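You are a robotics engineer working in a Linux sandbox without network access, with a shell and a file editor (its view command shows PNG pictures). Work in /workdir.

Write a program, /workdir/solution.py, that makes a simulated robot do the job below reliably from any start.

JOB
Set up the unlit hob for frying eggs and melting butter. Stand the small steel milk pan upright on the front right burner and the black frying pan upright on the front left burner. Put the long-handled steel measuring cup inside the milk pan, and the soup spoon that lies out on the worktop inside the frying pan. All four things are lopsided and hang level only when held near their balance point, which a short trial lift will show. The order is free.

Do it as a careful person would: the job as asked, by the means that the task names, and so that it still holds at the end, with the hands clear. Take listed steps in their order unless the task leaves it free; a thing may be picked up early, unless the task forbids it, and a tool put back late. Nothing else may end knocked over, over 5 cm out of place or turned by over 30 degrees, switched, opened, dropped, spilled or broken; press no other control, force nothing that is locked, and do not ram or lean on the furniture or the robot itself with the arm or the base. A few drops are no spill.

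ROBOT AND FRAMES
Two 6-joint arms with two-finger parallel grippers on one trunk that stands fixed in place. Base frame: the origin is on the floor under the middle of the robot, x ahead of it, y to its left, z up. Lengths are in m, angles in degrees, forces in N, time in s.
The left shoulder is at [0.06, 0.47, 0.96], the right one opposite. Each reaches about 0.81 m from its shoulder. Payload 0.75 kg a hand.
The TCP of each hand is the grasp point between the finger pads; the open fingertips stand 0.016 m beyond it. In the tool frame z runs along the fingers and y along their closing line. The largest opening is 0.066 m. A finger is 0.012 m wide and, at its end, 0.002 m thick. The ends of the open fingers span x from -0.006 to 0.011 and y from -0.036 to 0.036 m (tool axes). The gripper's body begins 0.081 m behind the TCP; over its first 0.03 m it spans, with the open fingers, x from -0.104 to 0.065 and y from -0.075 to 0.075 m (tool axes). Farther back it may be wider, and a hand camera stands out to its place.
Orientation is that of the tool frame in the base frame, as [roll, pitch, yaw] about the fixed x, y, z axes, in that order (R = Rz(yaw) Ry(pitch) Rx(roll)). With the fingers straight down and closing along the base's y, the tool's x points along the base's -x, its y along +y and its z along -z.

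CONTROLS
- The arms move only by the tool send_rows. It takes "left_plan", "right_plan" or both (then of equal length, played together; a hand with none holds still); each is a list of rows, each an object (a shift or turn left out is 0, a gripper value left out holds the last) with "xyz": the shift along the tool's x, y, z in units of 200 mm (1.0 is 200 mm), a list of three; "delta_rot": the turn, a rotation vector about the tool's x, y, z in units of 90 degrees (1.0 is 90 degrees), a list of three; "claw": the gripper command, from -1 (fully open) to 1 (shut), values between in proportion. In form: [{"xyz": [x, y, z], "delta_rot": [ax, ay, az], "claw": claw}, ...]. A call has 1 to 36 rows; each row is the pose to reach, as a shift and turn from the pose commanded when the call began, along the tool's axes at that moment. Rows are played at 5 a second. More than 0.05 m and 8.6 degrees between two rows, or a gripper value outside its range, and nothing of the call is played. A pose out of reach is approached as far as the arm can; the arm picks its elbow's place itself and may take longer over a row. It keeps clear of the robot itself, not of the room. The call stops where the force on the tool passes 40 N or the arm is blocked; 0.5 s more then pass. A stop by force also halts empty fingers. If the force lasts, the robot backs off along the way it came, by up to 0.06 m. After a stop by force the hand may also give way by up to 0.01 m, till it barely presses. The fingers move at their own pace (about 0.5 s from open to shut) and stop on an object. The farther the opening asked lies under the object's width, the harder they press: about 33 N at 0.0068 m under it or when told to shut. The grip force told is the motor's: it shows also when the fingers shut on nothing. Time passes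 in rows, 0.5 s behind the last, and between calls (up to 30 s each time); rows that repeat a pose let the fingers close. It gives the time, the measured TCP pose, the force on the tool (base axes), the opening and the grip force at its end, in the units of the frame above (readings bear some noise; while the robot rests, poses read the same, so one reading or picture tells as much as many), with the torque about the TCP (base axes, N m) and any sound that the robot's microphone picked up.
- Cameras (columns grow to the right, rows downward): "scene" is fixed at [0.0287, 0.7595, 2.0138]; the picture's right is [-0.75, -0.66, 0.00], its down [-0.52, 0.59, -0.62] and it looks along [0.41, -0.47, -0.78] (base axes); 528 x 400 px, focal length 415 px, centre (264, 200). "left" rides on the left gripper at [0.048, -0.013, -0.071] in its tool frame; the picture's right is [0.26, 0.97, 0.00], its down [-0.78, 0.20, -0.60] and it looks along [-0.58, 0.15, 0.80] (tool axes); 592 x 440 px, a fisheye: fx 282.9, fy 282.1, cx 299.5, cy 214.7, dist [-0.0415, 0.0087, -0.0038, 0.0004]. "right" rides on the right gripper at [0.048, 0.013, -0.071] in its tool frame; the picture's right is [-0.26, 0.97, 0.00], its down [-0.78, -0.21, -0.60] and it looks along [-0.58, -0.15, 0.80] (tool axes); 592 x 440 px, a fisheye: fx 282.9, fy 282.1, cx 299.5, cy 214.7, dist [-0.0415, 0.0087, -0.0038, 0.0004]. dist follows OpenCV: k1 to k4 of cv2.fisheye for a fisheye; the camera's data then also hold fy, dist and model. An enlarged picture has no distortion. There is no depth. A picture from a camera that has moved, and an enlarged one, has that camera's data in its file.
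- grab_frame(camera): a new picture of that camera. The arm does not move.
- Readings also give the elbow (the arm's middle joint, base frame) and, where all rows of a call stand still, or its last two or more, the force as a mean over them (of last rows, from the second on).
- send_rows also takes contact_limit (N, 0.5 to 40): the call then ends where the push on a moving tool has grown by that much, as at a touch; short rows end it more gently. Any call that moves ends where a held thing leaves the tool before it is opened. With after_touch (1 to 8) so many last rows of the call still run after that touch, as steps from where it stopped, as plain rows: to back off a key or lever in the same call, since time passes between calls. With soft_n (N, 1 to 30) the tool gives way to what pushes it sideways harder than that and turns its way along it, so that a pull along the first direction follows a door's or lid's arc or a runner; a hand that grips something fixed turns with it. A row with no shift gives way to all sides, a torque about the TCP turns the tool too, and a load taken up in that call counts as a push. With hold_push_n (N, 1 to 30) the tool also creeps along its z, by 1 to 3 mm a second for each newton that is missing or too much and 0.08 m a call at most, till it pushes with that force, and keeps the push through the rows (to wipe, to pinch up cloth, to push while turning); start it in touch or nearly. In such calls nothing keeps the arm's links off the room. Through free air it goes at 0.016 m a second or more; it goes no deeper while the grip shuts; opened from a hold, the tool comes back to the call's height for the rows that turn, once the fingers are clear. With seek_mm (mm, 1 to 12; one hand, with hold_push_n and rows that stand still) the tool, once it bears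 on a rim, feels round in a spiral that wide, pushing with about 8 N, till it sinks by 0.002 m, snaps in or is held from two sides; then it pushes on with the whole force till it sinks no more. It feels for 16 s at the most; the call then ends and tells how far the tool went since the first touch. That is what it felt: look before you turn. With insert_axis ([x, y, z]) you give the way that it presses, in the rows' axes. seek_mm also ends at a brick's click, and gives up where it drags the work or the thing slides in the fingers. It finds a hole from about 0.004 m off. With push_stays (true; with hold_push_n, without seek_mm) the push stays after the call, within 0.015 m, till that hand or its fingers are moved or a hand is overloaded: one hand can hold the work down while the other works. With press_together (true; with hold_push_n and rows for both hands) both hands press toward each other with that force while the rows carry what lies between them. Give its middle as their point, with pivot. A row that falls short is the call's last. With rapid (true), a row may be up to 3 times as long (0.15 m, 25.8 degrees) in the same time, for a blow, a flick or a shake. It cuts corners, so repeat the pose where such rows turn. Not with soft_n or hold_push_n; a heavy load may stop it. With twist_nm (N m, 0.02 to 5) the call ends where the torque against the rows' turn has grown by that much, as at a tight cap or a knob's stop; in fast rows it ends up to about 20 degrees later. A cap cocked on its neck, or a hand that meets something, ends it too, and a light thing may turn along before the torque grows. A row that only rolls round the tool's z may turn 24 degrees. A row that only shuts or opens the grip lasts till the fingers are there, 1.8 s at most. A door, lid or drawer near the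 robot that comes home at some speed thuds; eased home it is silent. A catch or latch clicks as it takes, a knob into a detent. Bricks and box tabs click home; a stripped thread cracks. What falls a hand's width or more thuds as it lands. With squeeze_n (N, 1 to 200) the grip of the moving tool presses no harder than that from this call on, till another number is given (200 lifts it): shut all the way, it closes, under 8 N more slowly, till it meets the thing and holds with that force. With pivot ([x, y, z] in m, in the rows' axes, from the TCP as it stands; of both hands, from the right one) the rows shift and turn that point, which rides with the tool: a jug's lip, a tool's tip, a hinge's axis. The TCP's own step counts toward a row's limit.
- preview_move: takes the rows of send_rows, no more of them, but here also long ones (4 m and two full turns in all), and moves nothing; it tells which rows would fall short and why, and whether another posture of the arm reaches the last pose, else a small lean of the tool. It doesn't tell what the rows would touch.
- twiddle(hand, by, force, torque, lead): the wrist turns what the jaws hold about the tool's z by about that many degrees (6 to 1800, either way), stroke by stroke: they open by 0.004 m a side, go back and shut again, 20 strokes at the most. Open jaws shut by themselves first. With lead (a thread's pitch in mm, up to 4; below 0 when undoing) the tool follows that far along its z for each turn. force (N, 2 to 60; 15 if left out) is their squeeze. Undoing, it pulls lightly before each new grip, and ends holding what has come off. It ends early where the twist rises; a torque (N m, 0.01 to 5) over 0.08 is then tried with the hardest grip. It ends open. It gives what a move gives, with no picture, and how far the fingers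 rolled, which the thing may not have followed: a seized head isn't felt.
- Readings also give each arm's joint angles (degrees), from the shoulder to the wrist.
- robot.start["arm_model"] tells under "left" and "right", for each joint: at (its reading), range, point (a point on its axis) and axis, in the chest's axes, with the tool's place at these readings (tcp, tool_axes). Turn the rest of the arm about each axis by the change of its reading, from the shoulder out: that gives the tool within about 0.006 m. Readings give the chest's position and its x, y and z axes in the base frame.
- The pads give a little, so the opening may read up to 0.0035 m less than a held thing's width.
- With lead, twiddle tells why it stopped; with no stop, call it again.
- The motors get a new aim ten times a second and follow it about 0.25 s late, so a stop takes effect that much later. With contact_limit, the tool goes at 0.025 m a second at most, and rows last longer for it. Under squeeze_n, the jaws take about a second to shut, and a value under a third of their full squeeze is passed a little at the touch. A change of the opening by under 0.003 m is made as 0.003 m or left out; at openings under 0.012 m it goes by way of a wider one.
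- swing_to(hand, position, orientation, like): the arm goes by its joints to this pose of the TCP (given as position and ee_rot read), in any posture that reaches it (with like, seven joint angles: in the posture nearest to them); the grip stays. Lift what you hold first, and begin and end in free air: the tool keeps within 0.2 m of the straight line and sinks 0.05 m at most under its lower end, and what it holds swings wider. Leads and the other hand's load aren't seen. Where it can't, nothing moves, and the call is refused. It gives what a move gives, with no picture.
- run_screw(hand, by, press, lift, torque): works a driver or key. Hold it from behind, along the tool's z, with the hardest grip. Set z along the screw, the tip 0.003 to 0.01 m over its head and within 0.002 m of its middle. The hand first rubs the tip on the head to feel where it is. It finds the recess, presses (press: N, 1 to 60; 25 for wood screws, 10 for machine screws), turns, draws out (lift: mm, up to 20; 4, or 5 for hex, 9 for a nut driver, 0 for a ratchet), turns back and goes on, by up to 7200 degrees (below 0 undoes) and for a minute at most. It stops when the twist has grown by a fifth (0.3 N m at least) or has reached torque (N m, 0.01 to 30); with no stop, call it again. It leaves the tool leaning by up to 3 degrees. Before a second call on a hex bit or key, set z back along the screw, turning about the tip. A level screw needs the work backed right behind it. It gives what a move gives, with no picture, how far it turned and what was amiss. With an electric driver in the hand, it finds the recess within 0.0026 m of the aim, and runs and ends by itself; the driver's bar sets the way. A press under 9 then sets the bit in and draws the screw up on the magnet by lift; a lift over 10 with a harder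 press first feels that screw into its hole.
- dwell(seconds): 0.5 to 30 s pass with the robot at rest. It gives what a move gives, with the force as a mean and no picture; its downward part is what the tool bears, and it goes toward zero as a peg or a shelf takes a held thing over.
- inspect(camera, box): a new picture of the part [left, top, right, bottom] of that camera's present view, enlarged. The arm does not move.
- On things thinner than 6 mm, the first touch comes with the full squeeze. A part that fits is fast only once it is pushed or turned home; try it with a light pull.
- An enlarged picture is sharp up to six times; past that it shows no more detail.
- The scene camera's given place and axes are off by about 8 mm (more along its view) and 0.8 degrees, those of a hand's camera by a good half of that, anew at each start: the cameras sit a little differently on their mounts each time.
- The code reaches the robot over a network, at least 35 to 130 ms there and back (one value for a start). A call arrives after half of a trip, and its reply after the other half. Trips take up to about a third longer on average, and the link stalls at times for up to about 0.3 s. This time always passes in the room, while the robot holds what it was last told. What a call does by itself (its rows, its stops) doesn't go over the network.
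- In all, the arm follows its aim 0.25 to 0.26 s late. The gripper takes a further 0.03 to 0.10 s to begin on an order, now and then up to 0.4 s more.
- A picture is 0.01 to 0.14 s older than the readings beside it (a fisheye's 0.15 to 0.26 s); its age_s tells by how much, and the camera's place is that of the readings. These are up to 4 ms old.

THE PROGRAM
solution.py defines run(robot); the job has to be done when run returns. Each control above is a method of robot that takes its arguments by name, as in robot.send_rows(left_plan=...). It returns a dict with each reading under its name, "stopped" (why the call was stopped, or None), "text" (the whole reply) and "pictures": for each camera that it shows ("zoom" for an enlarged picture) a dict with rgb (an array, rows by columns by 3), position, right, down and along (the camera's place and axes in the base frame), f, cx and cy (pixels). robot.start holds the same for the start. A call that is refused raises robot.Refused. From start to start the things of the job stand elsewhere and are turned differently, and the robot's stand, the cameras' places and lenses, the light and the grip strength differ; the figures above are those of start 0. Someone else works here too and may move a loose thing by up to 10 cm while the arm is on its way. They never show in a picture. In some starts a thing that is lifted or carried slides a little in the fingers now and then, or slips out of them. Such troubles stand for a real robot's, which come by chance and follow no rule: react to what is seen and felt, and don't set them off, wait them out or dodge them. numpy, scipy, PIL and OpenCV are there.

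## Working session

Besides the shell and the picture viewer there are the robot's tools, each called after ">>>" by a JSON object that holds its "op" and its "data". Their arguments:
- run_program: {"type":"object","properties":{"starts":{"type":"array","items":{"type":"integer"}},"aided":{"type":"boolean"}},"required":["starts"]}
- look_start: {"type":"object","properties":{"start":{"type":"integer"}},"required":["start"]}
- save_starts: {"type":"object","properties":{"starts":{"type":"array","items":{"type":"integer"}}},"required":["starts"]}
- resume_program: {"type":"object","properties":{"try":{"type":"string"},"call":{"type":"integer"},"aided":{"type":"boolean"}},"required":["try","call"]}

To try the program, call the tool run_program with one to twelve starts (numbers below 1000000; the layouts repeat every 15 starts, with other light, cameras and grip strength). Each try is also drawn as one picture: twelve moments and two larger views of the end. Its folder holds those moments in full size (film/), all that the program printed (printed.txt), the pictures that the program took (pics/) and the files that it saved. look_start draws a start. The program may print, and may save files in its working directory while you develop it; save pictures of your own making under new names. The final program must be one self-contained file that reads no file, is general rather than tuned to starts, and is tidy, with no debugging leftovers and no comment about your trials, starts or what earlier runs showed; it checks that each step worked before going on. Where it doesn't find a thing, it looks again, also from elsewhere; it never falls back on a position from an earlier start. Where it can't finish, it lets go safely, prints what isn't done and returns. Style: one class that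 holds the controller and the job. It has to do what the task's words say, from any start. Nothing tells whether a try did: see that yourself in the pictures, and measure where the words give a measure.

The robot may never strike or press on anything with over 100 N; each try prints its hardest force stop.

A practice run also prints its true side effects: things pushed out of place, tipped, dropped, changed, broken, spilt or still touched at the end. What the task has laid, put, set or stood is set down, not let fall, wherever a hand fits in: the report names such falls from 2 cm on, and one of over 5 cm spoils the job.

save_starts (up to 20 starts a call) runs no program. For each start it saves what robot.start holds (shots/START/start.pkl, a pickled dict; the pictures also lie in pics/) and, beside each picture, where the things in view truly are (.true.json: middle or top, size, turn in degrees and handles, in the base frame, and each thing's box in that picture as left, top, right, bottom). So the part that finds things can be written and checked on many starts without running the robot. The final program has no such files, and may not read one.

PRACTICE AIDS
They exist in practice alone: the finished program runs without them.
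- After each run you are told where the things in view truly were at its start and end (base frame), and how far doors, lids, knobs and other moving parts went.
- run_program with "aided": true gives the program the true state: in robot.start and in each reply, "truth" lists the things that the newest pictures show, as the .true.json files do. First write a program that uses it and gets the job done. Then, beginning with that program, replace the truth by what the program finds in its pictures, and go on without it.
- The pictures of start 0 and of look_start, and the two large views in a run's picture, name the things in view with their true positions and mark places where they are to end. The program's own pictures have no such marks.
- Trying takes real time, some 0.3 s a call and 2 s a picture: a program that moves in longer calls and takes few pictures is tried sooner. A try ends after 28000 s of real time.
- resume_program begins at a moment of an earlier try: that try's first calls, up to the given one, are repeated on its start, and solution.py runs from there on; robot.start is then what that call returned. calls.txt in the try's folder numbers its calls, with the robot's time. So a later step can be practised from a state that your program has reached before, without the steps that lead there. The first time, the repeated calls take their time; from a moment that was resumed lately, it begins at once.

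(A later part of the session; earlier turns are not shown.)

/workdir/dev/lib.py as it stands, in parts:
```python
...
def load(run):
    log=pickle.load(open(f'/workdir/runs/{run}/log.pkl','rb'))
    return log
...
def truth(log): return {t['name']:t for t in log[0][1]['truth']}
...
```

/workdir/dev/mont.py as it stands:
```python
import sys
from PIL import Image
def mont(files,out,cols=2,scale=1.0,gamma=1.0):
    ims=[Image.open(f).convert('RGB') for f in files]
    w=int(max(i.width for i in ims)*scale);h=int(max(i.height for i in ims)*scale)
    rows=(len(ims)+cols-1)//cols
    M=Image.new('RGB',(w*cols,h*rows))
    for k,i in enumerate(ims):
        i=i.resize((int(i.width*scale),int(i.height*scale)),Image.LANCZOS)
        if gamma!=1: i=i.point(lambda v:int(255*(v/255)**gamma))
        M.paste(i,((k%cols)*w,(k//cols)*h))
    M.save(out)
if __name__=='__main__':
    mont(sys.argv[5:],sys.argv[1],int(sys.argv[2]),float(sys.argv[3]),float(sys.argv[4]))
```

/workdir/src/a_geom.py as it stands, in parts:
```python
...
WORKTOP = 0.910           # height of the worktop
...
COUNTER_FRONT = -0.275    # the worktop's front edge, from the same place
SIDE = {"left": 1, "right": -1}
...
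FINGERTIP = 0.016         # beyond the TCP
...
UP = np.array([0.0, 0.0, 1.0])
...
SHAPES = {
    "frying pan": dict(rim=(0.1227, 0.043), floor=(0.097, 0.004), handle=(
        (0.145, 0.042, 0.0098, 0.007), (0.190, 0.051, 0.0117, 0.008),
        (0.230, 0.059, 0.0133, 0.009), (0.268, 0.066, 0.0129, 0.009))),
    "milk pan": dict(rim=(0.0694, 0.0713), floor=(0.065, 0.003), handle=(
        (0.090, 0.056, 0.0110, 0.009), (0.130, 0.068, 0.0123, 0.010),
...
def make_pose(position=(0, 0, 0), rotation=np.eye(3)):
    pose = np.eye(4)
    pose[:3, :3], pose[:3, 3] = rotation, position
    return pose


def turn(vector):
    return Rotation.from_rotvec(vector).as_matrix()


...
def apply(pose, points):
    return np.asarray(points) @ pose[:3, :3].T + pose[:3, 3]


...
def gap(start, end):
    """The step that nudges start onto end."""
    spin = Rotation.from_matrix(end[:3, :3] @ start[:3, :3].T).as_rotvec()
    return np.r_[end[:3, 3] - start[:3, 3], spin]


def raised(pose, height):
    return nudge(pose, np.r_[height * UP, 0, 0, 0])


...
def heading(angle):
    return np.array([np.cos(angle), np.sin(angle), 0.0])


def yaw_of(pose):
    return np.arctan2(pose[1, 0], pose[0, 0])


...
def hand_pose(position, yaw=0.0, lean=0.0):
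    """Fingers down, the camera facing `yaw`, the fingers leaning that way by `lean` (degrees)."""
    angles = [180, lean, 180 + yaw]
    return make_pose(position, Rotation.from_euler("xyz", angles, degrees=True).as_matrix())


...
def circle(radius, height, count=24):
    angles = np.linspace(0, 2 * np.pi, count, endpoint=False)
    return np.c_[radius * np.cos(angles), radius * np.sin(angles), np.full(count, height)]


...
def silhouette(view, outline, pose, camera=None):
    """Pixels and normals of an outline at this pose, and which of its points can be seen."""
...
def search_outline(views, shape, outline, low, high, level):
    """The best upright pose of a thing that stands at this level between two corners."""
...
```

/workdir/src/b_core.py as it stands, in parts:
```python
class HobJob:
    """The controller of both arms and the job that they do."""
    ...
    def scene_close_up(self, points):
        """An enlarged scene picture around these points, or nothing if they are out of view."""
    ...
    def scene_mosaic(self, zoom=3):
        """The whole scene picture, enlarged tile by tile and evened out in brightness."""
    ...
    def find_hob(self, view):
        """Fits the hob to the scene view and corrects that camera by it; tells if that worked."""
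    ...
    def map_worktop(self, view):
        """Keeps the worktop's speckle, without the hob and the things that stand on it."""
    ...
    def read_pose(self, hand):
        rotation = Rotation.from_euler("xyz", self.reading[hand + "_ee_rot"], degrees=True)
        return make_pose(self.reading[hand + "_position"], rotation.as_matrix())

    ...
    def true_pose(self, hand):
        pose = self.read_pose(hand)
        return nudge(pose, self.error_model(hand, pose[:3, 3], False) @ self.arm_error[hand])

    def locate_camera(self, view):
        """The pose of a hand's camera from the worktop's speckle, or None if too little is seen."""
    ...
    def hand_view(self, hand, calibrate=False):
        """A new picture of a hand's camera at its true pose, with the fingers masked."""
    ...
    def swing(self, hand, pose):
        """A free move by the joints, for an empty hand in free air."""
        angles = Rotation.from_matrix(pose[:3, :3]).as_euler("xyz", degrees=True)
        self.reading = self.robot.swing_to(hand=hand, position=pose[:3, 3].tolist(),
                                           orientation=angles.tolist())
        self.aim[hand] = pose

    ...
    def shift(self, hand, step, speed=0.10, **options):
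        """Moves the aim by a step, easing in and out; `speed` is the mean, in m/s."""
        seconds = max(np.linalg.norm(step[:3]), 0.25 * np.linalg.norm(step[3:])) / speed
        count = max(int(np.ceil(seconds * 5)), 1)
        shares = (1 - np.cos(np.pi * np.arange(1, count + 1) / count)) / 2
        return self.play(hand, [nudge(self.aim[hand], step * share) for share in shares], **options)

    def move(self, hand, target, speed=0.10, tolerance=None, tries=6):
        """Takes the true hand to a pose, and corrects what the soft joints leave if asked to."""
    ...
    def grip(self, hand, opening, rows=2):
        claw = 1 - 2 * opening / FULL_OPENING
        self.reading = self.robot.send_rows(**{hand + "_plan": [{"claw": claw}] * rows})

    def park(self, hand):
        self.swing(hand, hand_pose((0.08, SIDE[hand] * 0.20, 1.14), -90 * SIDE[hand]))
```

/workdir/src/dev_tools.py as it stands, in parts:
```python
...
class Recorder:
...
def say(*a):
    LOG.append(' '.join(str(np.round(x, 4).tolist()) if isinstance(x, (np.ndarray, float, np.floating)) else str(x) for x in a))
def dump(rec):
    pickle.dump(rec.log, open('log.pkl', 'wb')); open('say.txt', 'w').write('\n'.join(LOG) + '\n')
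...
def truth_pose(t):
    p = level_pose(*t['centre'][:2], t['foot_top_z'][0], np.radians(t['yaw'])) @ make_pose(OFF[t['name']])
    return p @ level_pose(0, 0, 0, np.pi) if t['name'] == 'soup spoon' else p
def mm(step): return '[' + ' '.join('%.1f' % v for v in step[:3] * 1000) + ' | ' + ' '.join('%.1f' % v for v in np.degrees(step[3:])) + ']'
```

```bash
cd /workdir/dev; cat > rp.py <<'E'
import sys,time,pickle,types
import numpy as np
def loadsrc(files=('a_geom.py','b_core.py','dev_tools.py')):
    m=types.ModuleType('sol'); exec(compile(''.join(open('/workdir/src/'+f).read() for f in files),'/tmp/sol_all.py','exec'),m.__dict__); 
    open('/tmp/sol_all.py','w').write(''.join(open('/workdir/src/'+f).read() for f in files)); return m
class Replay:
    class Refused(Exception): pass
    def __init__(s,run):
        s.log=pickle.load(open(f'/workdir/runs/{run}/log.pkl','rb')); s.start=s.log[0][2]; s.i=1; s.truth={t['name']:t for t in s.start.get('truth',[])}
    def __getattr__(s,n):
        def f(**k):
            while s.log[s.i][0]!=n: s.i+=1
            r=s.log[s.i][2]; s.i+=1
            for t in r.get('truth',[]) or []: s.truth[t['name']]=t
            return r
        return f
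def show(S,view,items,box=None,scale=1.0):
    import cv2
    g=np.exp(view.grey)-12; im=np.clip(255*(np.clip(g,0,None)/255)**0.6,0,255).astype(np.uint8); im=cv2.cvtColor(im,cv2.COLOR_GRAY2BGR)
    im=cv2.resize(im,None,fx=scale,fy=scale,interpolation=cv2.INTER_CUBIC)
    for o,p,col in items:
        if p is None: continue
        px,n,seen=S.silhouette(view,o,p)
        for u,s in zip(px,seen):
            if np.abs(u).max()<5000: cv2.circle(im,tuple(np.round((u+.5)*scale-.5).astype(int)),1,col if s else (255,0,0),-1)
    return im
E
cat > t2.py <<'E'
from rp import *
S=loadsrc()
for run in sys.argv[1:]:
    r=Replay(run); job=S.HobJob(r); view=job.scene_mosaic(); job.find_hob(view)
    b=r.truth['front left burner']['top']; W=job.hob@np.linalg.inv(S.make_pose([b[0],b[1]-0.225,S.WORKTOP]))
    hx,hy=job.hob[:2,3]
    for name,sh in S.SHAPES.items():
        s=1 if name in('frying pan','soup spoon') else -1
        ys=sorted([hy+s*0.33,s*1.05]); t0=time.time()
        sc,p=S.search_outline([view],sh,job.outlines[name],np.array([hx-0.29,ys[0]]),np.array([hx+0.3,ys[1]]),S.WORKTOP)
        print(run,name,round(sc,2),S.mm(S.gap(W@S.truth_pose(r.truth[name]),p)),round(time.time()-t0,1))
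E
python3 t2.py 004_start1 004_start10
```

```text
004_start1 frying pan 0.67 [1.4 0.4 0.0 | -0.0 -0.0 0.1] 0.4
004_start1 milk pan 0.66 [-1.1 1.1 0.0 | -0.0 0.0 0.4] 0.3
004_start1 measuring cup 0.57 [-5.0 8.8 -0.0 | 0.0 -0.0 -1.3] 0.3
004_start1 soup spoon 0.72 [1.2 0.9 0.0 | -0.0 0.0 0.2] 0.3
004_start10 frying pan 0.43 [0.4 2.5 0.0 | 0.0 -0.0 0.4] 0.3
004_start10 milk pan 0.62 [0.7 -0.2 -0.0 | -0.0 0.0 0.0] 0.3
004_start10 measuring cup 0.67 [-0.1 0.3 0.0 | -0.0 -0.0 0.0] 0.3
004_start10 soup spoon 0.46 [410.6 309.2 0.0 | 0.0 -0.0 104.5] 0.3
```

```bash
cd /workdir/src; cat > exp2.py <<'E'

def rim_grasp(rim, azimuth, slope, depth, flip, lean=0.0):
    out = heading(azimuth)
    along = -np.sin(slope) * out - np.cos(slope) * UP
    closing = flip * (np.cos(slope) * out - np.sin(slope) * UP)
    R = np.c_[np.cross(closing, along), closing, along]
    return make_pose(rim[0] * out + rim[1] * UP + (depth - FINGERTIP) * along, R @ turn([0, lean, 0]))

def run(robot):
    rec = Recorder(robot); job = HobJob(rec)
    def st(tag, hand, name=None):
        r = job.reading
        say(tag, 't', r['t'], 'true', (job.true_pose(hand)[:3, 3]), 'aim-read', mm(gap(job.read_pose(hand), job.aim[hand])), 'F', r[hand + '_contact_force'], 'open', r[hand + '_grip_width'], r[hand + '_gripper_force'], r['stopped'])
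        if name:
            v = job.hand_view(hand); loc = job.locate_camera(v)
            job.scene_close_up(apply(job.true_pose(hand), np.r_[circle(0.2, 0)]))
            t = rec.truth[name]; say('    ', t['centre'], 'yaw', t['yaw'], 'tilt', t['tilt'], t['foot_top_z'], 'cam err', None if loc is None else mm(gap(v.pose, loc)))
    try:
        for hand in SIDE: job.park(hand)
        view = job.scene_mosaic(); job.find_hob(view); b = rec.truth['front left burner']['top']
        W = job.hob @ np.linalg.inv(make_pose([b[0], b[1] - 0.225, WORKTOP]))
        for n in SHAPES: job.things[n] = W @ truth_pose(rec.truth[n])
        job.map_worktop(view)
        x0 = job.hob[0, 3] + COUNTER_FRONT
        for hand, s in SIDE.items():
            for (x, y, z, yaw, lean) in ((0.0, 0.42, 1.14, 0, 0), (0.0, 0.70, 1.14, 0, 0), (0.14, 0.74, 1.10, -80, 0), (0.16, 0.60, 1.08, 0, 30), (0.14, 0.45, 1.10, 80, 15)):
                job.swing(hand, hand_pose((x0 + x, s * y, z), s * yaw, lean))
                job.hand_view(hand, True)
            name = 'frying pan' if hand == 'left' else 'milk pan'
            P = W @ truth_pose(rec.truth[name])
            if hand == 'left': G = rim_grasp(SHAPES[name]['rim'], np.radians(140) - yaw_of(P), np.radians(33), 0.034, 1)
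            else: G = rim_grasp((0.067, 0.0713), np.radians(-140) - yaw_of(P), 0, 0.04, -1)
            T = P @ G
            job.swing(hand, raised(T @ make_pose([0, 0, -0.06]), 0.04)); job.grip(hand, 0.03); st('hover', hand, name)
            P = W @ truth_pose(rec.truth[name]); T = P @ G
            job.move(hand, T @ make_pose([0, 0, -0.05])); 
            for k in range(4):
                st('pre %s' % mm(gap(job.true_pose(hand), T @ make_pose([0, 0, -0.05]))), hand); job.move(hand, T @ make_pose([0, 0, -0.05]))
            job.move(hand, T, 0.05)
            for k in range(3):
                st('at %s' % mm(gap(job.true_pose(hand), T)), hand); job.move(hand, T)
            st('at', hand, name)
            job.grip(hand, 0); st('shut', hand, name)
            for k in range(3):
                job.shift(hand, np.r_[0, 0, 0.02, 0, 0, 0], 0.03); st('lift', hand, name)
            job.reading = rec.dwell(seconds=5); st('wait', hand, name)
            for k in range(7):
                job.shift(hand, np.r_[0, 0, -0.01, 0, 0, 0], 0.03); st('down', hand)
            st('down', hand, name)
            job.grip(hand, 0.03); st('open', hand, name)
            job.move(hand, job.true_pose(hand) @ make_pose([0, 0, -0.08]), 0.06); st('away', hand, name)
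            job.move(hand, raised(job.true_pose(hand), 0.08))
            job.park(hand)
    finally:
        dump(rec)
E
cat a_geom.py b_core.py dev_tools.py exp2.py > ../solution.py; python3 -m py_compile ../solution.py
```

```text
(no output)
```

>>> {"op": "run_program", "data": {"starts": [10], "aided": true}}

```text
start 10: the program ran to its end; ended at 109 s after 126 calls; force stops 0; side effects: none; picture: runs/005_start10/film.png
truly, at the start (base frame, m): milk pan middle [0.473, -0.425, 0.959], turned 90.0 degrees; front right burner top [0.585, -0.26, 0.957], turned -90.0 degrees; frying pan middle [0.55, 0.547, 0.948], turned 90.0 degrees; front left burner top [0.585, 0.19, 0.957], turned -90.0 degrees; measuring cup middle [0.488, -0.706, 0.936], turned 108.0 degrees; soup spoon middle [0.356, 0.671, 0.919], turned 103.0 degrees; front left burner knob middle [0.448, 0.097, 0.93], turned to 0.0 degrees (shut 0.0, open 180.0); back left burner knob middle [0.448, 0.031, 0.93], turned to 0.0 degrees (shut 0.0, open 180.0); back right burner knob middle [0.448, -0.101, 0.93], turned to 0.0 degrees (shut 0.0, open 180.0); front right burner knob middle [0.448, -0.167, 0.93], turned to 0.0 degrees (shut 0.0, open 180.0); middle burner knob middle [0.448, -0.035, 0.93], turned to 0.0 degrees (shut 0.0, open 180.0); oven temperature knob middle [0.316, -0.155, 0.812], turned to 0.0 degrees (shut 0.0, open 290.0); oven function knob middle [0.316, 0.035, 0.812], turned to -0.0 degrees (shut 0.0, open 180.0); front left burner cap middle [0.585, 0.19, 0.938], turned -90.0 degrees; front right burner cap middle [0.585, -0.26, 0.938], turned -90.0 degrees
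truly, at the end (base frame, m): milk pan middle [0.458, -0.425, 0.959], turned 95.0 degrees; front right burner top [0.585, -0.26, 0.957], turned -90.0 degrees; frying pan middle [0.549, 0.551, 0.948], turned 89.0 degrees; front left burner top [0.585, 0.19, 0.957], turned -90.0 degrees; measuring cup middle [0.488, -0.706, 0.936], turned 108.0 degrees; soup spoon middle [0.356, 0.671, 0.919], turned 103.0 degrees; oven temperature knob middle [0.316, -0.155, 0.812], turned to 0.0 degrees (shut 0.0, open 290.0); front right burner knob middle [0.448, -0.167, 0.93], turned to 0.0 degrees (shut 0.0, open 180.0); front left burner knob middle [0.448, 0.097, 0.93], turned to 0.0 degrees (shut 0.0, open 180.0); back right burner knob middle [0.448, -0.101, 0.93], turned to 0.0 degrees (shut 0.0, open 180.0); middle burner knob middle [0.448, -0.035, 0.93], turned to 0.0 degrees (shut 0.0, open 180.0); back left burner knob middle [0.448, 0.031, 0.93], turned to 0.0 degrees (shut 0.0, open 180.0)
truly, parts that move: front left burner knob turns from 0 (shut) to 180 (open) degrees: 0 at the start, 0 to 0 on the way, 0 at the end; back left burner knob turns from 0 (shut) to 180 (open) degrees: 0 at the start, 0 to 0 on the way, 0 at the end; back right burner knob turns from 0 (shut) to 180 (open) degrees: 0 at the start, 0 to 0 on the way, 0 at the end; front right burner knob turns from 0 (shut) to 180 (open) degrees: 0 at the start, 0 to 0 on the way, 0 at the end; middle burner knob turns from 0 (shut) to 180 (open) degrees: 0 at the start, 0 to 0 on the way, 0 at the end; oven temperature knob turns from 0 (shut) to 290 (open) degrees: 0 at the start, 0 to 0 on the way, 0 at the end; oven function knob turns from 0 (shut) to 180 (open) degrees: -0 at the start, -0 to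 -0 on the way, -0 at the end; kettle switch turns from 0 (shut) to 14 (open) degrees: -0 at the start, -0 to -0 on the way, -0 at the end
```

```bash
cd /workdir; cat runs/005_start10/say.txt
```

```text
hover t 19.4 true [0.4262, 0.5471, 1.0105] aim-read [-0.4 -0.4 11.4 | 0.9 -2.1 0.1] F [9.6, 5.3, 0.0] open 0.0299 0.1 None
     [0.55, 0.547, 0.948] yaw 90.0 tilt 0 [0.91, 0.986] cam err None
pre [1.5 4.4 -9.9 | -1.2 1.5 0.8] t 20.8 true [0.4371, 0.5478, 0.9897] aim-read [1.2 1.2 1.0 | -0.4 -0.6 0.3] F [1.6, 0.8, 5.6] open 0.0299 0.0 None
pre [1.6 0.2 1.5 | 0.0 0.1 -0.1] t 21.6 true [0.4371, 0.552, 0.9784] aim-read [2.6 1.1 2.5 | -0.4 -0.5 0.2] F [-3.7, -2.9, 1.7] open 0.0299 0.1 None
pre [1.3 0.2 3.3 | 0.2 -0.3 -0.2] t 22.4 true [0.4373, 0.552, 0.9766] aim-read [3.9 1.3 5.8 | -0.2 -0.7 0.0] F [-10.3, -6.5, -2.6] open 0.0299 0.1 None
pre [0.0 -0.0 2.1 | 0.3 -0.2 -0.1] t 23.2 true [0.4386, 0.5523, 0.9777] aim-read [3.9 1.2 7.8 | 0.1 -0.9 -0.1] F [-9.1, -5.3, -3.0] open 0.0299 0.0 None
at [-3.2 -0.7 -7.9 | -0.2 1.0 0.9] t 25.6 true [0.4627, 0.5354, 0.9458] aim-read [1.1 -1.0 1.2 | 0.2 -0.5 0.1] F [0.8, 1.5, 5.1] open 0.0299 0.0 None
at [-0.6 0.4 -1.7 | -0.3 0.4 0.1] t 26.3 true [0.4601, 0.5343, 0.9396] aim-read [0.6 -0.6 -0.2 | -0.1 -0.2 0.1] F [1.7, 2.4, 5.4] open 0.0299 0.1 None
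at [0.3 0.3 2.0 | -0.1 -0.2 0.1] t 27.1 true [0.4593, 0.5344, 0.9359] aim-read [0.8 -0.2 1.9 | -0.1 -0.4 0.1] F [-0.2, -2.7, 2.6] open 0.0299 0.1 None
at t 27.9 true [0.4587, 0.5334, 0.9359] aim-read [1.6 1.2 3.9 | 0.0 -0.6 0.3] F [-6.0, -3.6, 1.0] open 0.0299 0.1 None
     [0.55, 0.547, 0.948] yaw 90.0 tilt 0 [0.91, 0.986] cam err None
shut t 29.4 true [0.4592, 0.5332, 0.9364] aim-read [1.1 1.3 3.4 | 0.2 -0.6 0.2] F [-2.8, -2.1, 3.0] open 0.0034 26.0 None
     [0.549, 0.548, 0.948] yaw 90.0 tilt 0 [0.91, 0.986] cam err None
lift t 31.1 true [0.4552, 0.5334, 0.939] aim-read [4.9 1.9 20.7 | 0.7 -2.7 0.5] F [-1.0, -1.3, -11.8] open 0.0031 26.1 None
     [0.546, 0.548, 0.949] yaw 90.0 tilt 1 [0.908, 0.99] cam err None
lift t 32.7 true [0.4565, 0.5352, 0.9539] aim-read [3.6 0.9 25.6 | 1.0 -3.5 0.3] F [1.9, -0.1, -15.1] open 0.0039 25.8 None
     [0.548, 0.551, 0.958] yaw 91.0 tilt 5 [0.904, 1.012] cam err None
lift t 34.4 true [0.4565, 0.5365, 0.9709] aim-read [3.7 0.3 28.4 | 1.1 -3.7 0.3] F [1.7, -0.9, -16.2] open 0.0039 26.0 None
     [0.548, 0.552, 0.974] yaw 91.0 tilt 6 [0.919, 1.03] cam err None
wait t 40.3 true [0.4573, 0.5373, 0.9735] aim-read [2.9 -0.4 25.8 | 0.9 -3.5 0.4] F [5.0, 1.0, -13.0] open 0.0039 25.8 None
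     [0.549, 0.553, 0.977] yaw 91.0 tilt 6 [0.922, 1.033] cam err None
down t 41.7 true [0.4575, 0.5375, 0.971] aim-read [2.8 -0.8 18.4 | 0.5 -3.0 0.3] F [11.2, 6.3, -3.4] open 0.0039 26.5 None
down t 42.6 true [0.4569, 0.5364, 0.9657] aim-read [3.4 -0.1 13.7 | 0.1 -2.4 0.5] F [8.7, 3.4, -1.1] open 0.0039 25.7 None
down t 43.7 true [0.4565, 0.5362, 0.9605] aim-read [3.8 -0.2 9.0 | -0.2 -1.7 0.4] F [1.0, 1.8, 0.7] open 0.0039 25.6 None
down t 44.7 true [0.4572, 0.5358, 0.9527] aim-read [3.1 -0.2 6.9 | -0.2 -1.5 0.4] F [0.8, 1.8, 2.3] open 0.0039 26.5 None
down t 45.6 true [0.458, 0.5357, 0.9438] aim-read [2.3 -0.7 5.9 | -0.1 -1.2 0.4] F [1.9, 1.5, 3.2] open 0.0034 26.0 None
down t 46.6 true [0.459, 0.5356, 0.9365] aim-read [1.3 -0.9 3.3 | -0.2 -0.7 0.3] F [0.2, 1.8, 6.5] open 0.0031 26.5 None
down t 47.6 true [0.4621, 0.5354, 0.936] aim-read [-1.7 -1.3 -6.3 | -0.1 0.6 -0.1] F [-2.7, 3.9, 18.9] open 0.0034 26.4 None
down t 47.6 true [0.4621, 0.5354, 0.936] aim-read [-1.7 -1.3 -6.3 | -0.1 0.6 -0.1] F [-2.7, 3.9, 18.9] open 0.0034 26.4 None
     [0.552, 0.549, 0.948] yaw 90.0 tilt 0 [0.909, 0.987] cam err None
open t 49.1 true [0.463, 0.5341, 0.9335] aim-read [-2.6 -0.3 -3.8 | 0.4 0.8 -0.4] F [0.0, 0.9, 12.1] open 0.0291 0.1 None
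     [0.552, 0.549, 0.948] yaw 90.0 tilt 0 [0.91, 0.986] cam err None
away t 51.4 true [0.4237, 0.5628, 0.9778] aim-read [0.9 2.2 17.1 | 1.1 -2.1 0.0] F [0.4, -1.0, -8.6] open 0.0304 0.2 None
     [0.549, 0.551, 0.948] yaw 89.0 tilt 0 [0.91, 0.986] cam err [0.1 0.4 -1.2 | 0.0 0.1 0.7]
hover t 70.8 true [0.4105, -0.5576, 1.0468] aim-read [-1.8 -0.2 11.9 | -0.2 -2.0 0.3] F [16.7, -2.2, 5.7] open 0.0299 0.0 None
     [0.473, -0.425, 0.959] yaw 90.0 tilt 0 [0.91, 1.008] cam err [-1.4 -0.9 -0.4 | -0.1 -0.1 -0.5]
pre [-1.1 1.3 -0.6 | -0.0 -0.3 0.1] t 72.5 true [0.4148, -0.5517, 1.0079] aim-read [-2.6 1.2 11.0 | -0.1 -2.2 0.6] F [16.1, -4.7, 5.2] open 0.0299 0.1 None
pre [0.3 0.2 0.6 | -0.1 0.2 -0.3] t 73.3 true [0.4134, -0.5506, 1.0067] aim-read [-2.2 1.4 11.6 | -0.1 -2.0 0.3] F [15.1, -4.0, 4.8] open 0.0299 0.1 None
pre [0.9 -0.8 0.6 | -0.2 0.1 -0.3] t 74.1 true [0.4128, -0.5496, 1.0067] aim-read [-1.3 0.6 12.1 | -0.3 -1.9 0.1] F [6.1, -1.7, -3.9] open 0.0299 0.1 None
pre [1.0 -1.2 0.4 | -0.2 0.1 -0.3] t 74.8 true [0.4127, -0.5492, 1.0069] aim-read [-0.3 -0.5 12.6 | -0.6 -1.8 -0.2] F [4.0, -1.3, -3.6] open 0.0299 0.0 None
at [-0.8 -0.2 -11.4 | 0.4 1.6 0.1] t 77.2 true [0.4145, -0.5502, 0.9687] aim-read [0.2 -1.4 1.3 | -0.1 -0.1 0.3] F [1.4, -0.9, 7.3] open 0.0299 0.1 None
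at [-0.5 0.6 0.2 | 0.0 -0.1 -0.4] t 78.0 true [0.4142, -0.551, 0.9571] aim-read [-0.2 -0.8 1.6 | -0.1 -0.1 -0.1] F [0.5, 1.7, 4.8] open 0.0299 0.1 None
at [0.1 0.3 1.4 | -0.0 -0.2 -0.1] t 78.7 true [0.4136, -0.5507, 0.9559] aim-read [-0.1 -0.5 3.1 | -0.1 -0.3 -0.1] F [4.2, -0.8, 6.0] open 0.0299 0.0 None
at t 79.5 true [0.4135, -0.5505, 0.9558] aim-read [0.1 -0.4 4.6 | -0.2 -0.6 -0.0] F [3.9, -1.1, 2.4] open 0.0299 0.0 None
     [0.473, -0.425, 0.959] yaw 90.0 tilt 0 [0.91, 1.008] cam err None
shut t 81.0 true [0.4134, -0.5502, 0.9557] aim-read [0.2 -0.7 4.7 | -0.2 -0.6 0.1] F [-2.5, 0.9, -0.7] open 0.0026 26.0 None
     [0.458, -0.424, 0.959] yaw 95.0 tilt 0 [0.91, 1.008] cam err None
lift t 82.8 true [0.4101, -0.5503, 0.9645] aim-read [3.4 -0.7 16.0 | -0.4 -2.3 -0.0] F [-6.0, 0.9, -11.2] open 0.0026 25.4 None
     [0.455, -0.424, 0.967] yaw 95.0 tilt 2 [0.915, 1.019] cam err None
lift t 84.5 true [0.4106, -0.5505, 0.979] aim-read [2.8 -0.6 21.6 | -0.5 -3.3 -0.2] F [0.4, -0.1, -13.2] open 0.0026 26.2 None
     [0.456, -0.424, 0.981] yaw 95.0 tilt 3 [0.927, 1.034] cam err None
lift t 86.2 true [0.4116, -0.551, 1.0009] aim-read [1.6 -0.1 19.7 | -0.5 -3.3 -0.3] F [0.3, 0.2, -13.9] open 0.0026 26.0 None
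     [0.457, -0.425, 1.003] yaw 95.0 tilt 3 [0.949, 1.056] cam err None
wait t 92.1 true [0.4124, -0.5515, 1.0033] aim-read [0.8 0.4 17.3 | -0.5 -3.0 -0.2] F [4.4, -0.2, -9.5] open 0.0026 26.2 None
     [0.458, -0.425, 1.005] yaw 95.0 tilt 2 [0.952, 1.058] cam err None
down t 93.5 true [0.4141, -0.5519, 0.9993] aim-read [-0.8 0.8 11.2 | -0.3 -2.1 -0.1] F [13.0, -1.3, 0.7] open 0.0026 26.6 None
down t 94.5 true [0.4136, -0.5519, 0.9912] aim-read [-0.3 0.9 9.3 | -0.2 -1.8 -0.1] F [9.3, -1.5, 1.2] open 0.0026 25.8 None
down t 95.4 true [0.4132, -0.5517, 0.9834] aim-read [0.2 0.7 7.1 | -0.2 -1.4 -0.1] F [6.1, -1.3, 2.0] open 0.0026 26.0 None
down t 96.4 true [0.4126, -0.5518, 0.9759] aim-read [0.8 0.8 4.5 | -0.1 -1.0 -0.0] F [2.9, -0.4, 3.4] open 0.0026 25.6 None
down t 97.4 true [0.412, -0.5514, 0.9692] aim-read [1.5 0.5 1.2 | 0.1 -0.9 -0.0] F [1.5, 0.4, 4.4] open 0.0026 26.5 None
down t 98.3 true [0.4126, -0.5517, 0.9577] aim-read [1.0 0.8 2.7 | 0.1 -0.9 -0.0] F [2.0, -0.5, 3.5] open 0.0026 25.9 None
down t 99.3 true [0.4138, -0.5522, 0.955] aim-read [-0.2 1.4 -4.7 | 0.1 -0.0 -0.2] F [5.4, -0.6, 21.0] open 0.0026 25.7 None
down t 99.3 true [0.4138, -0.5522, 0.955] aim-read [-0.2 1.4 -4.7 | 0.1 -0.0 -0.2] F [5.4, -0.6, 21.0] open 0.0026 25.7 None
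     [0.458, -0.425, 0.959] yaw 95.0 tilt 0 [0.91, 1.008] cam err None
open t 101.7 true [0.4138, -0.5521, 0.9553] aim-read [-0.2 1.3 -5.0 | 0.2 0.0 -0.2] F [-0.8, 0.5, -0.6] open 0.0296 0.1 None
     [0.458, -0.425, 0.959] yaw 95.0 tilt 0 [0.91, 1.008] cam err None
away t 104.0 true [0.4116, -0.5511, 1.0146] aim-read [1.1 0.4 15.9 | -0.4 -2.3 -0.2] F [0.1, -1.1, -9.4] open 0.0296 0.0 None
     [0.458, -0.425, 0.959] yaw 95.0 tilt 0 [0.91, 1.008] cam err None
```

```bash
cd /workdir; P=runs/005_start10/pics; L=($(ls $P/*_left.png)); R=($(ls $P/*_right.png)); Z=($(ls $P/*_zoom.png)); python3 dev/mont.py /tmp/a.png 4 0.68 0.7 ${L[6]} ${L[7]} ${L[11]} ${Z[14]} ${R[6]} ${R[7]} ${R[11]} ${Z[24]}
```

```text
(no output)
```

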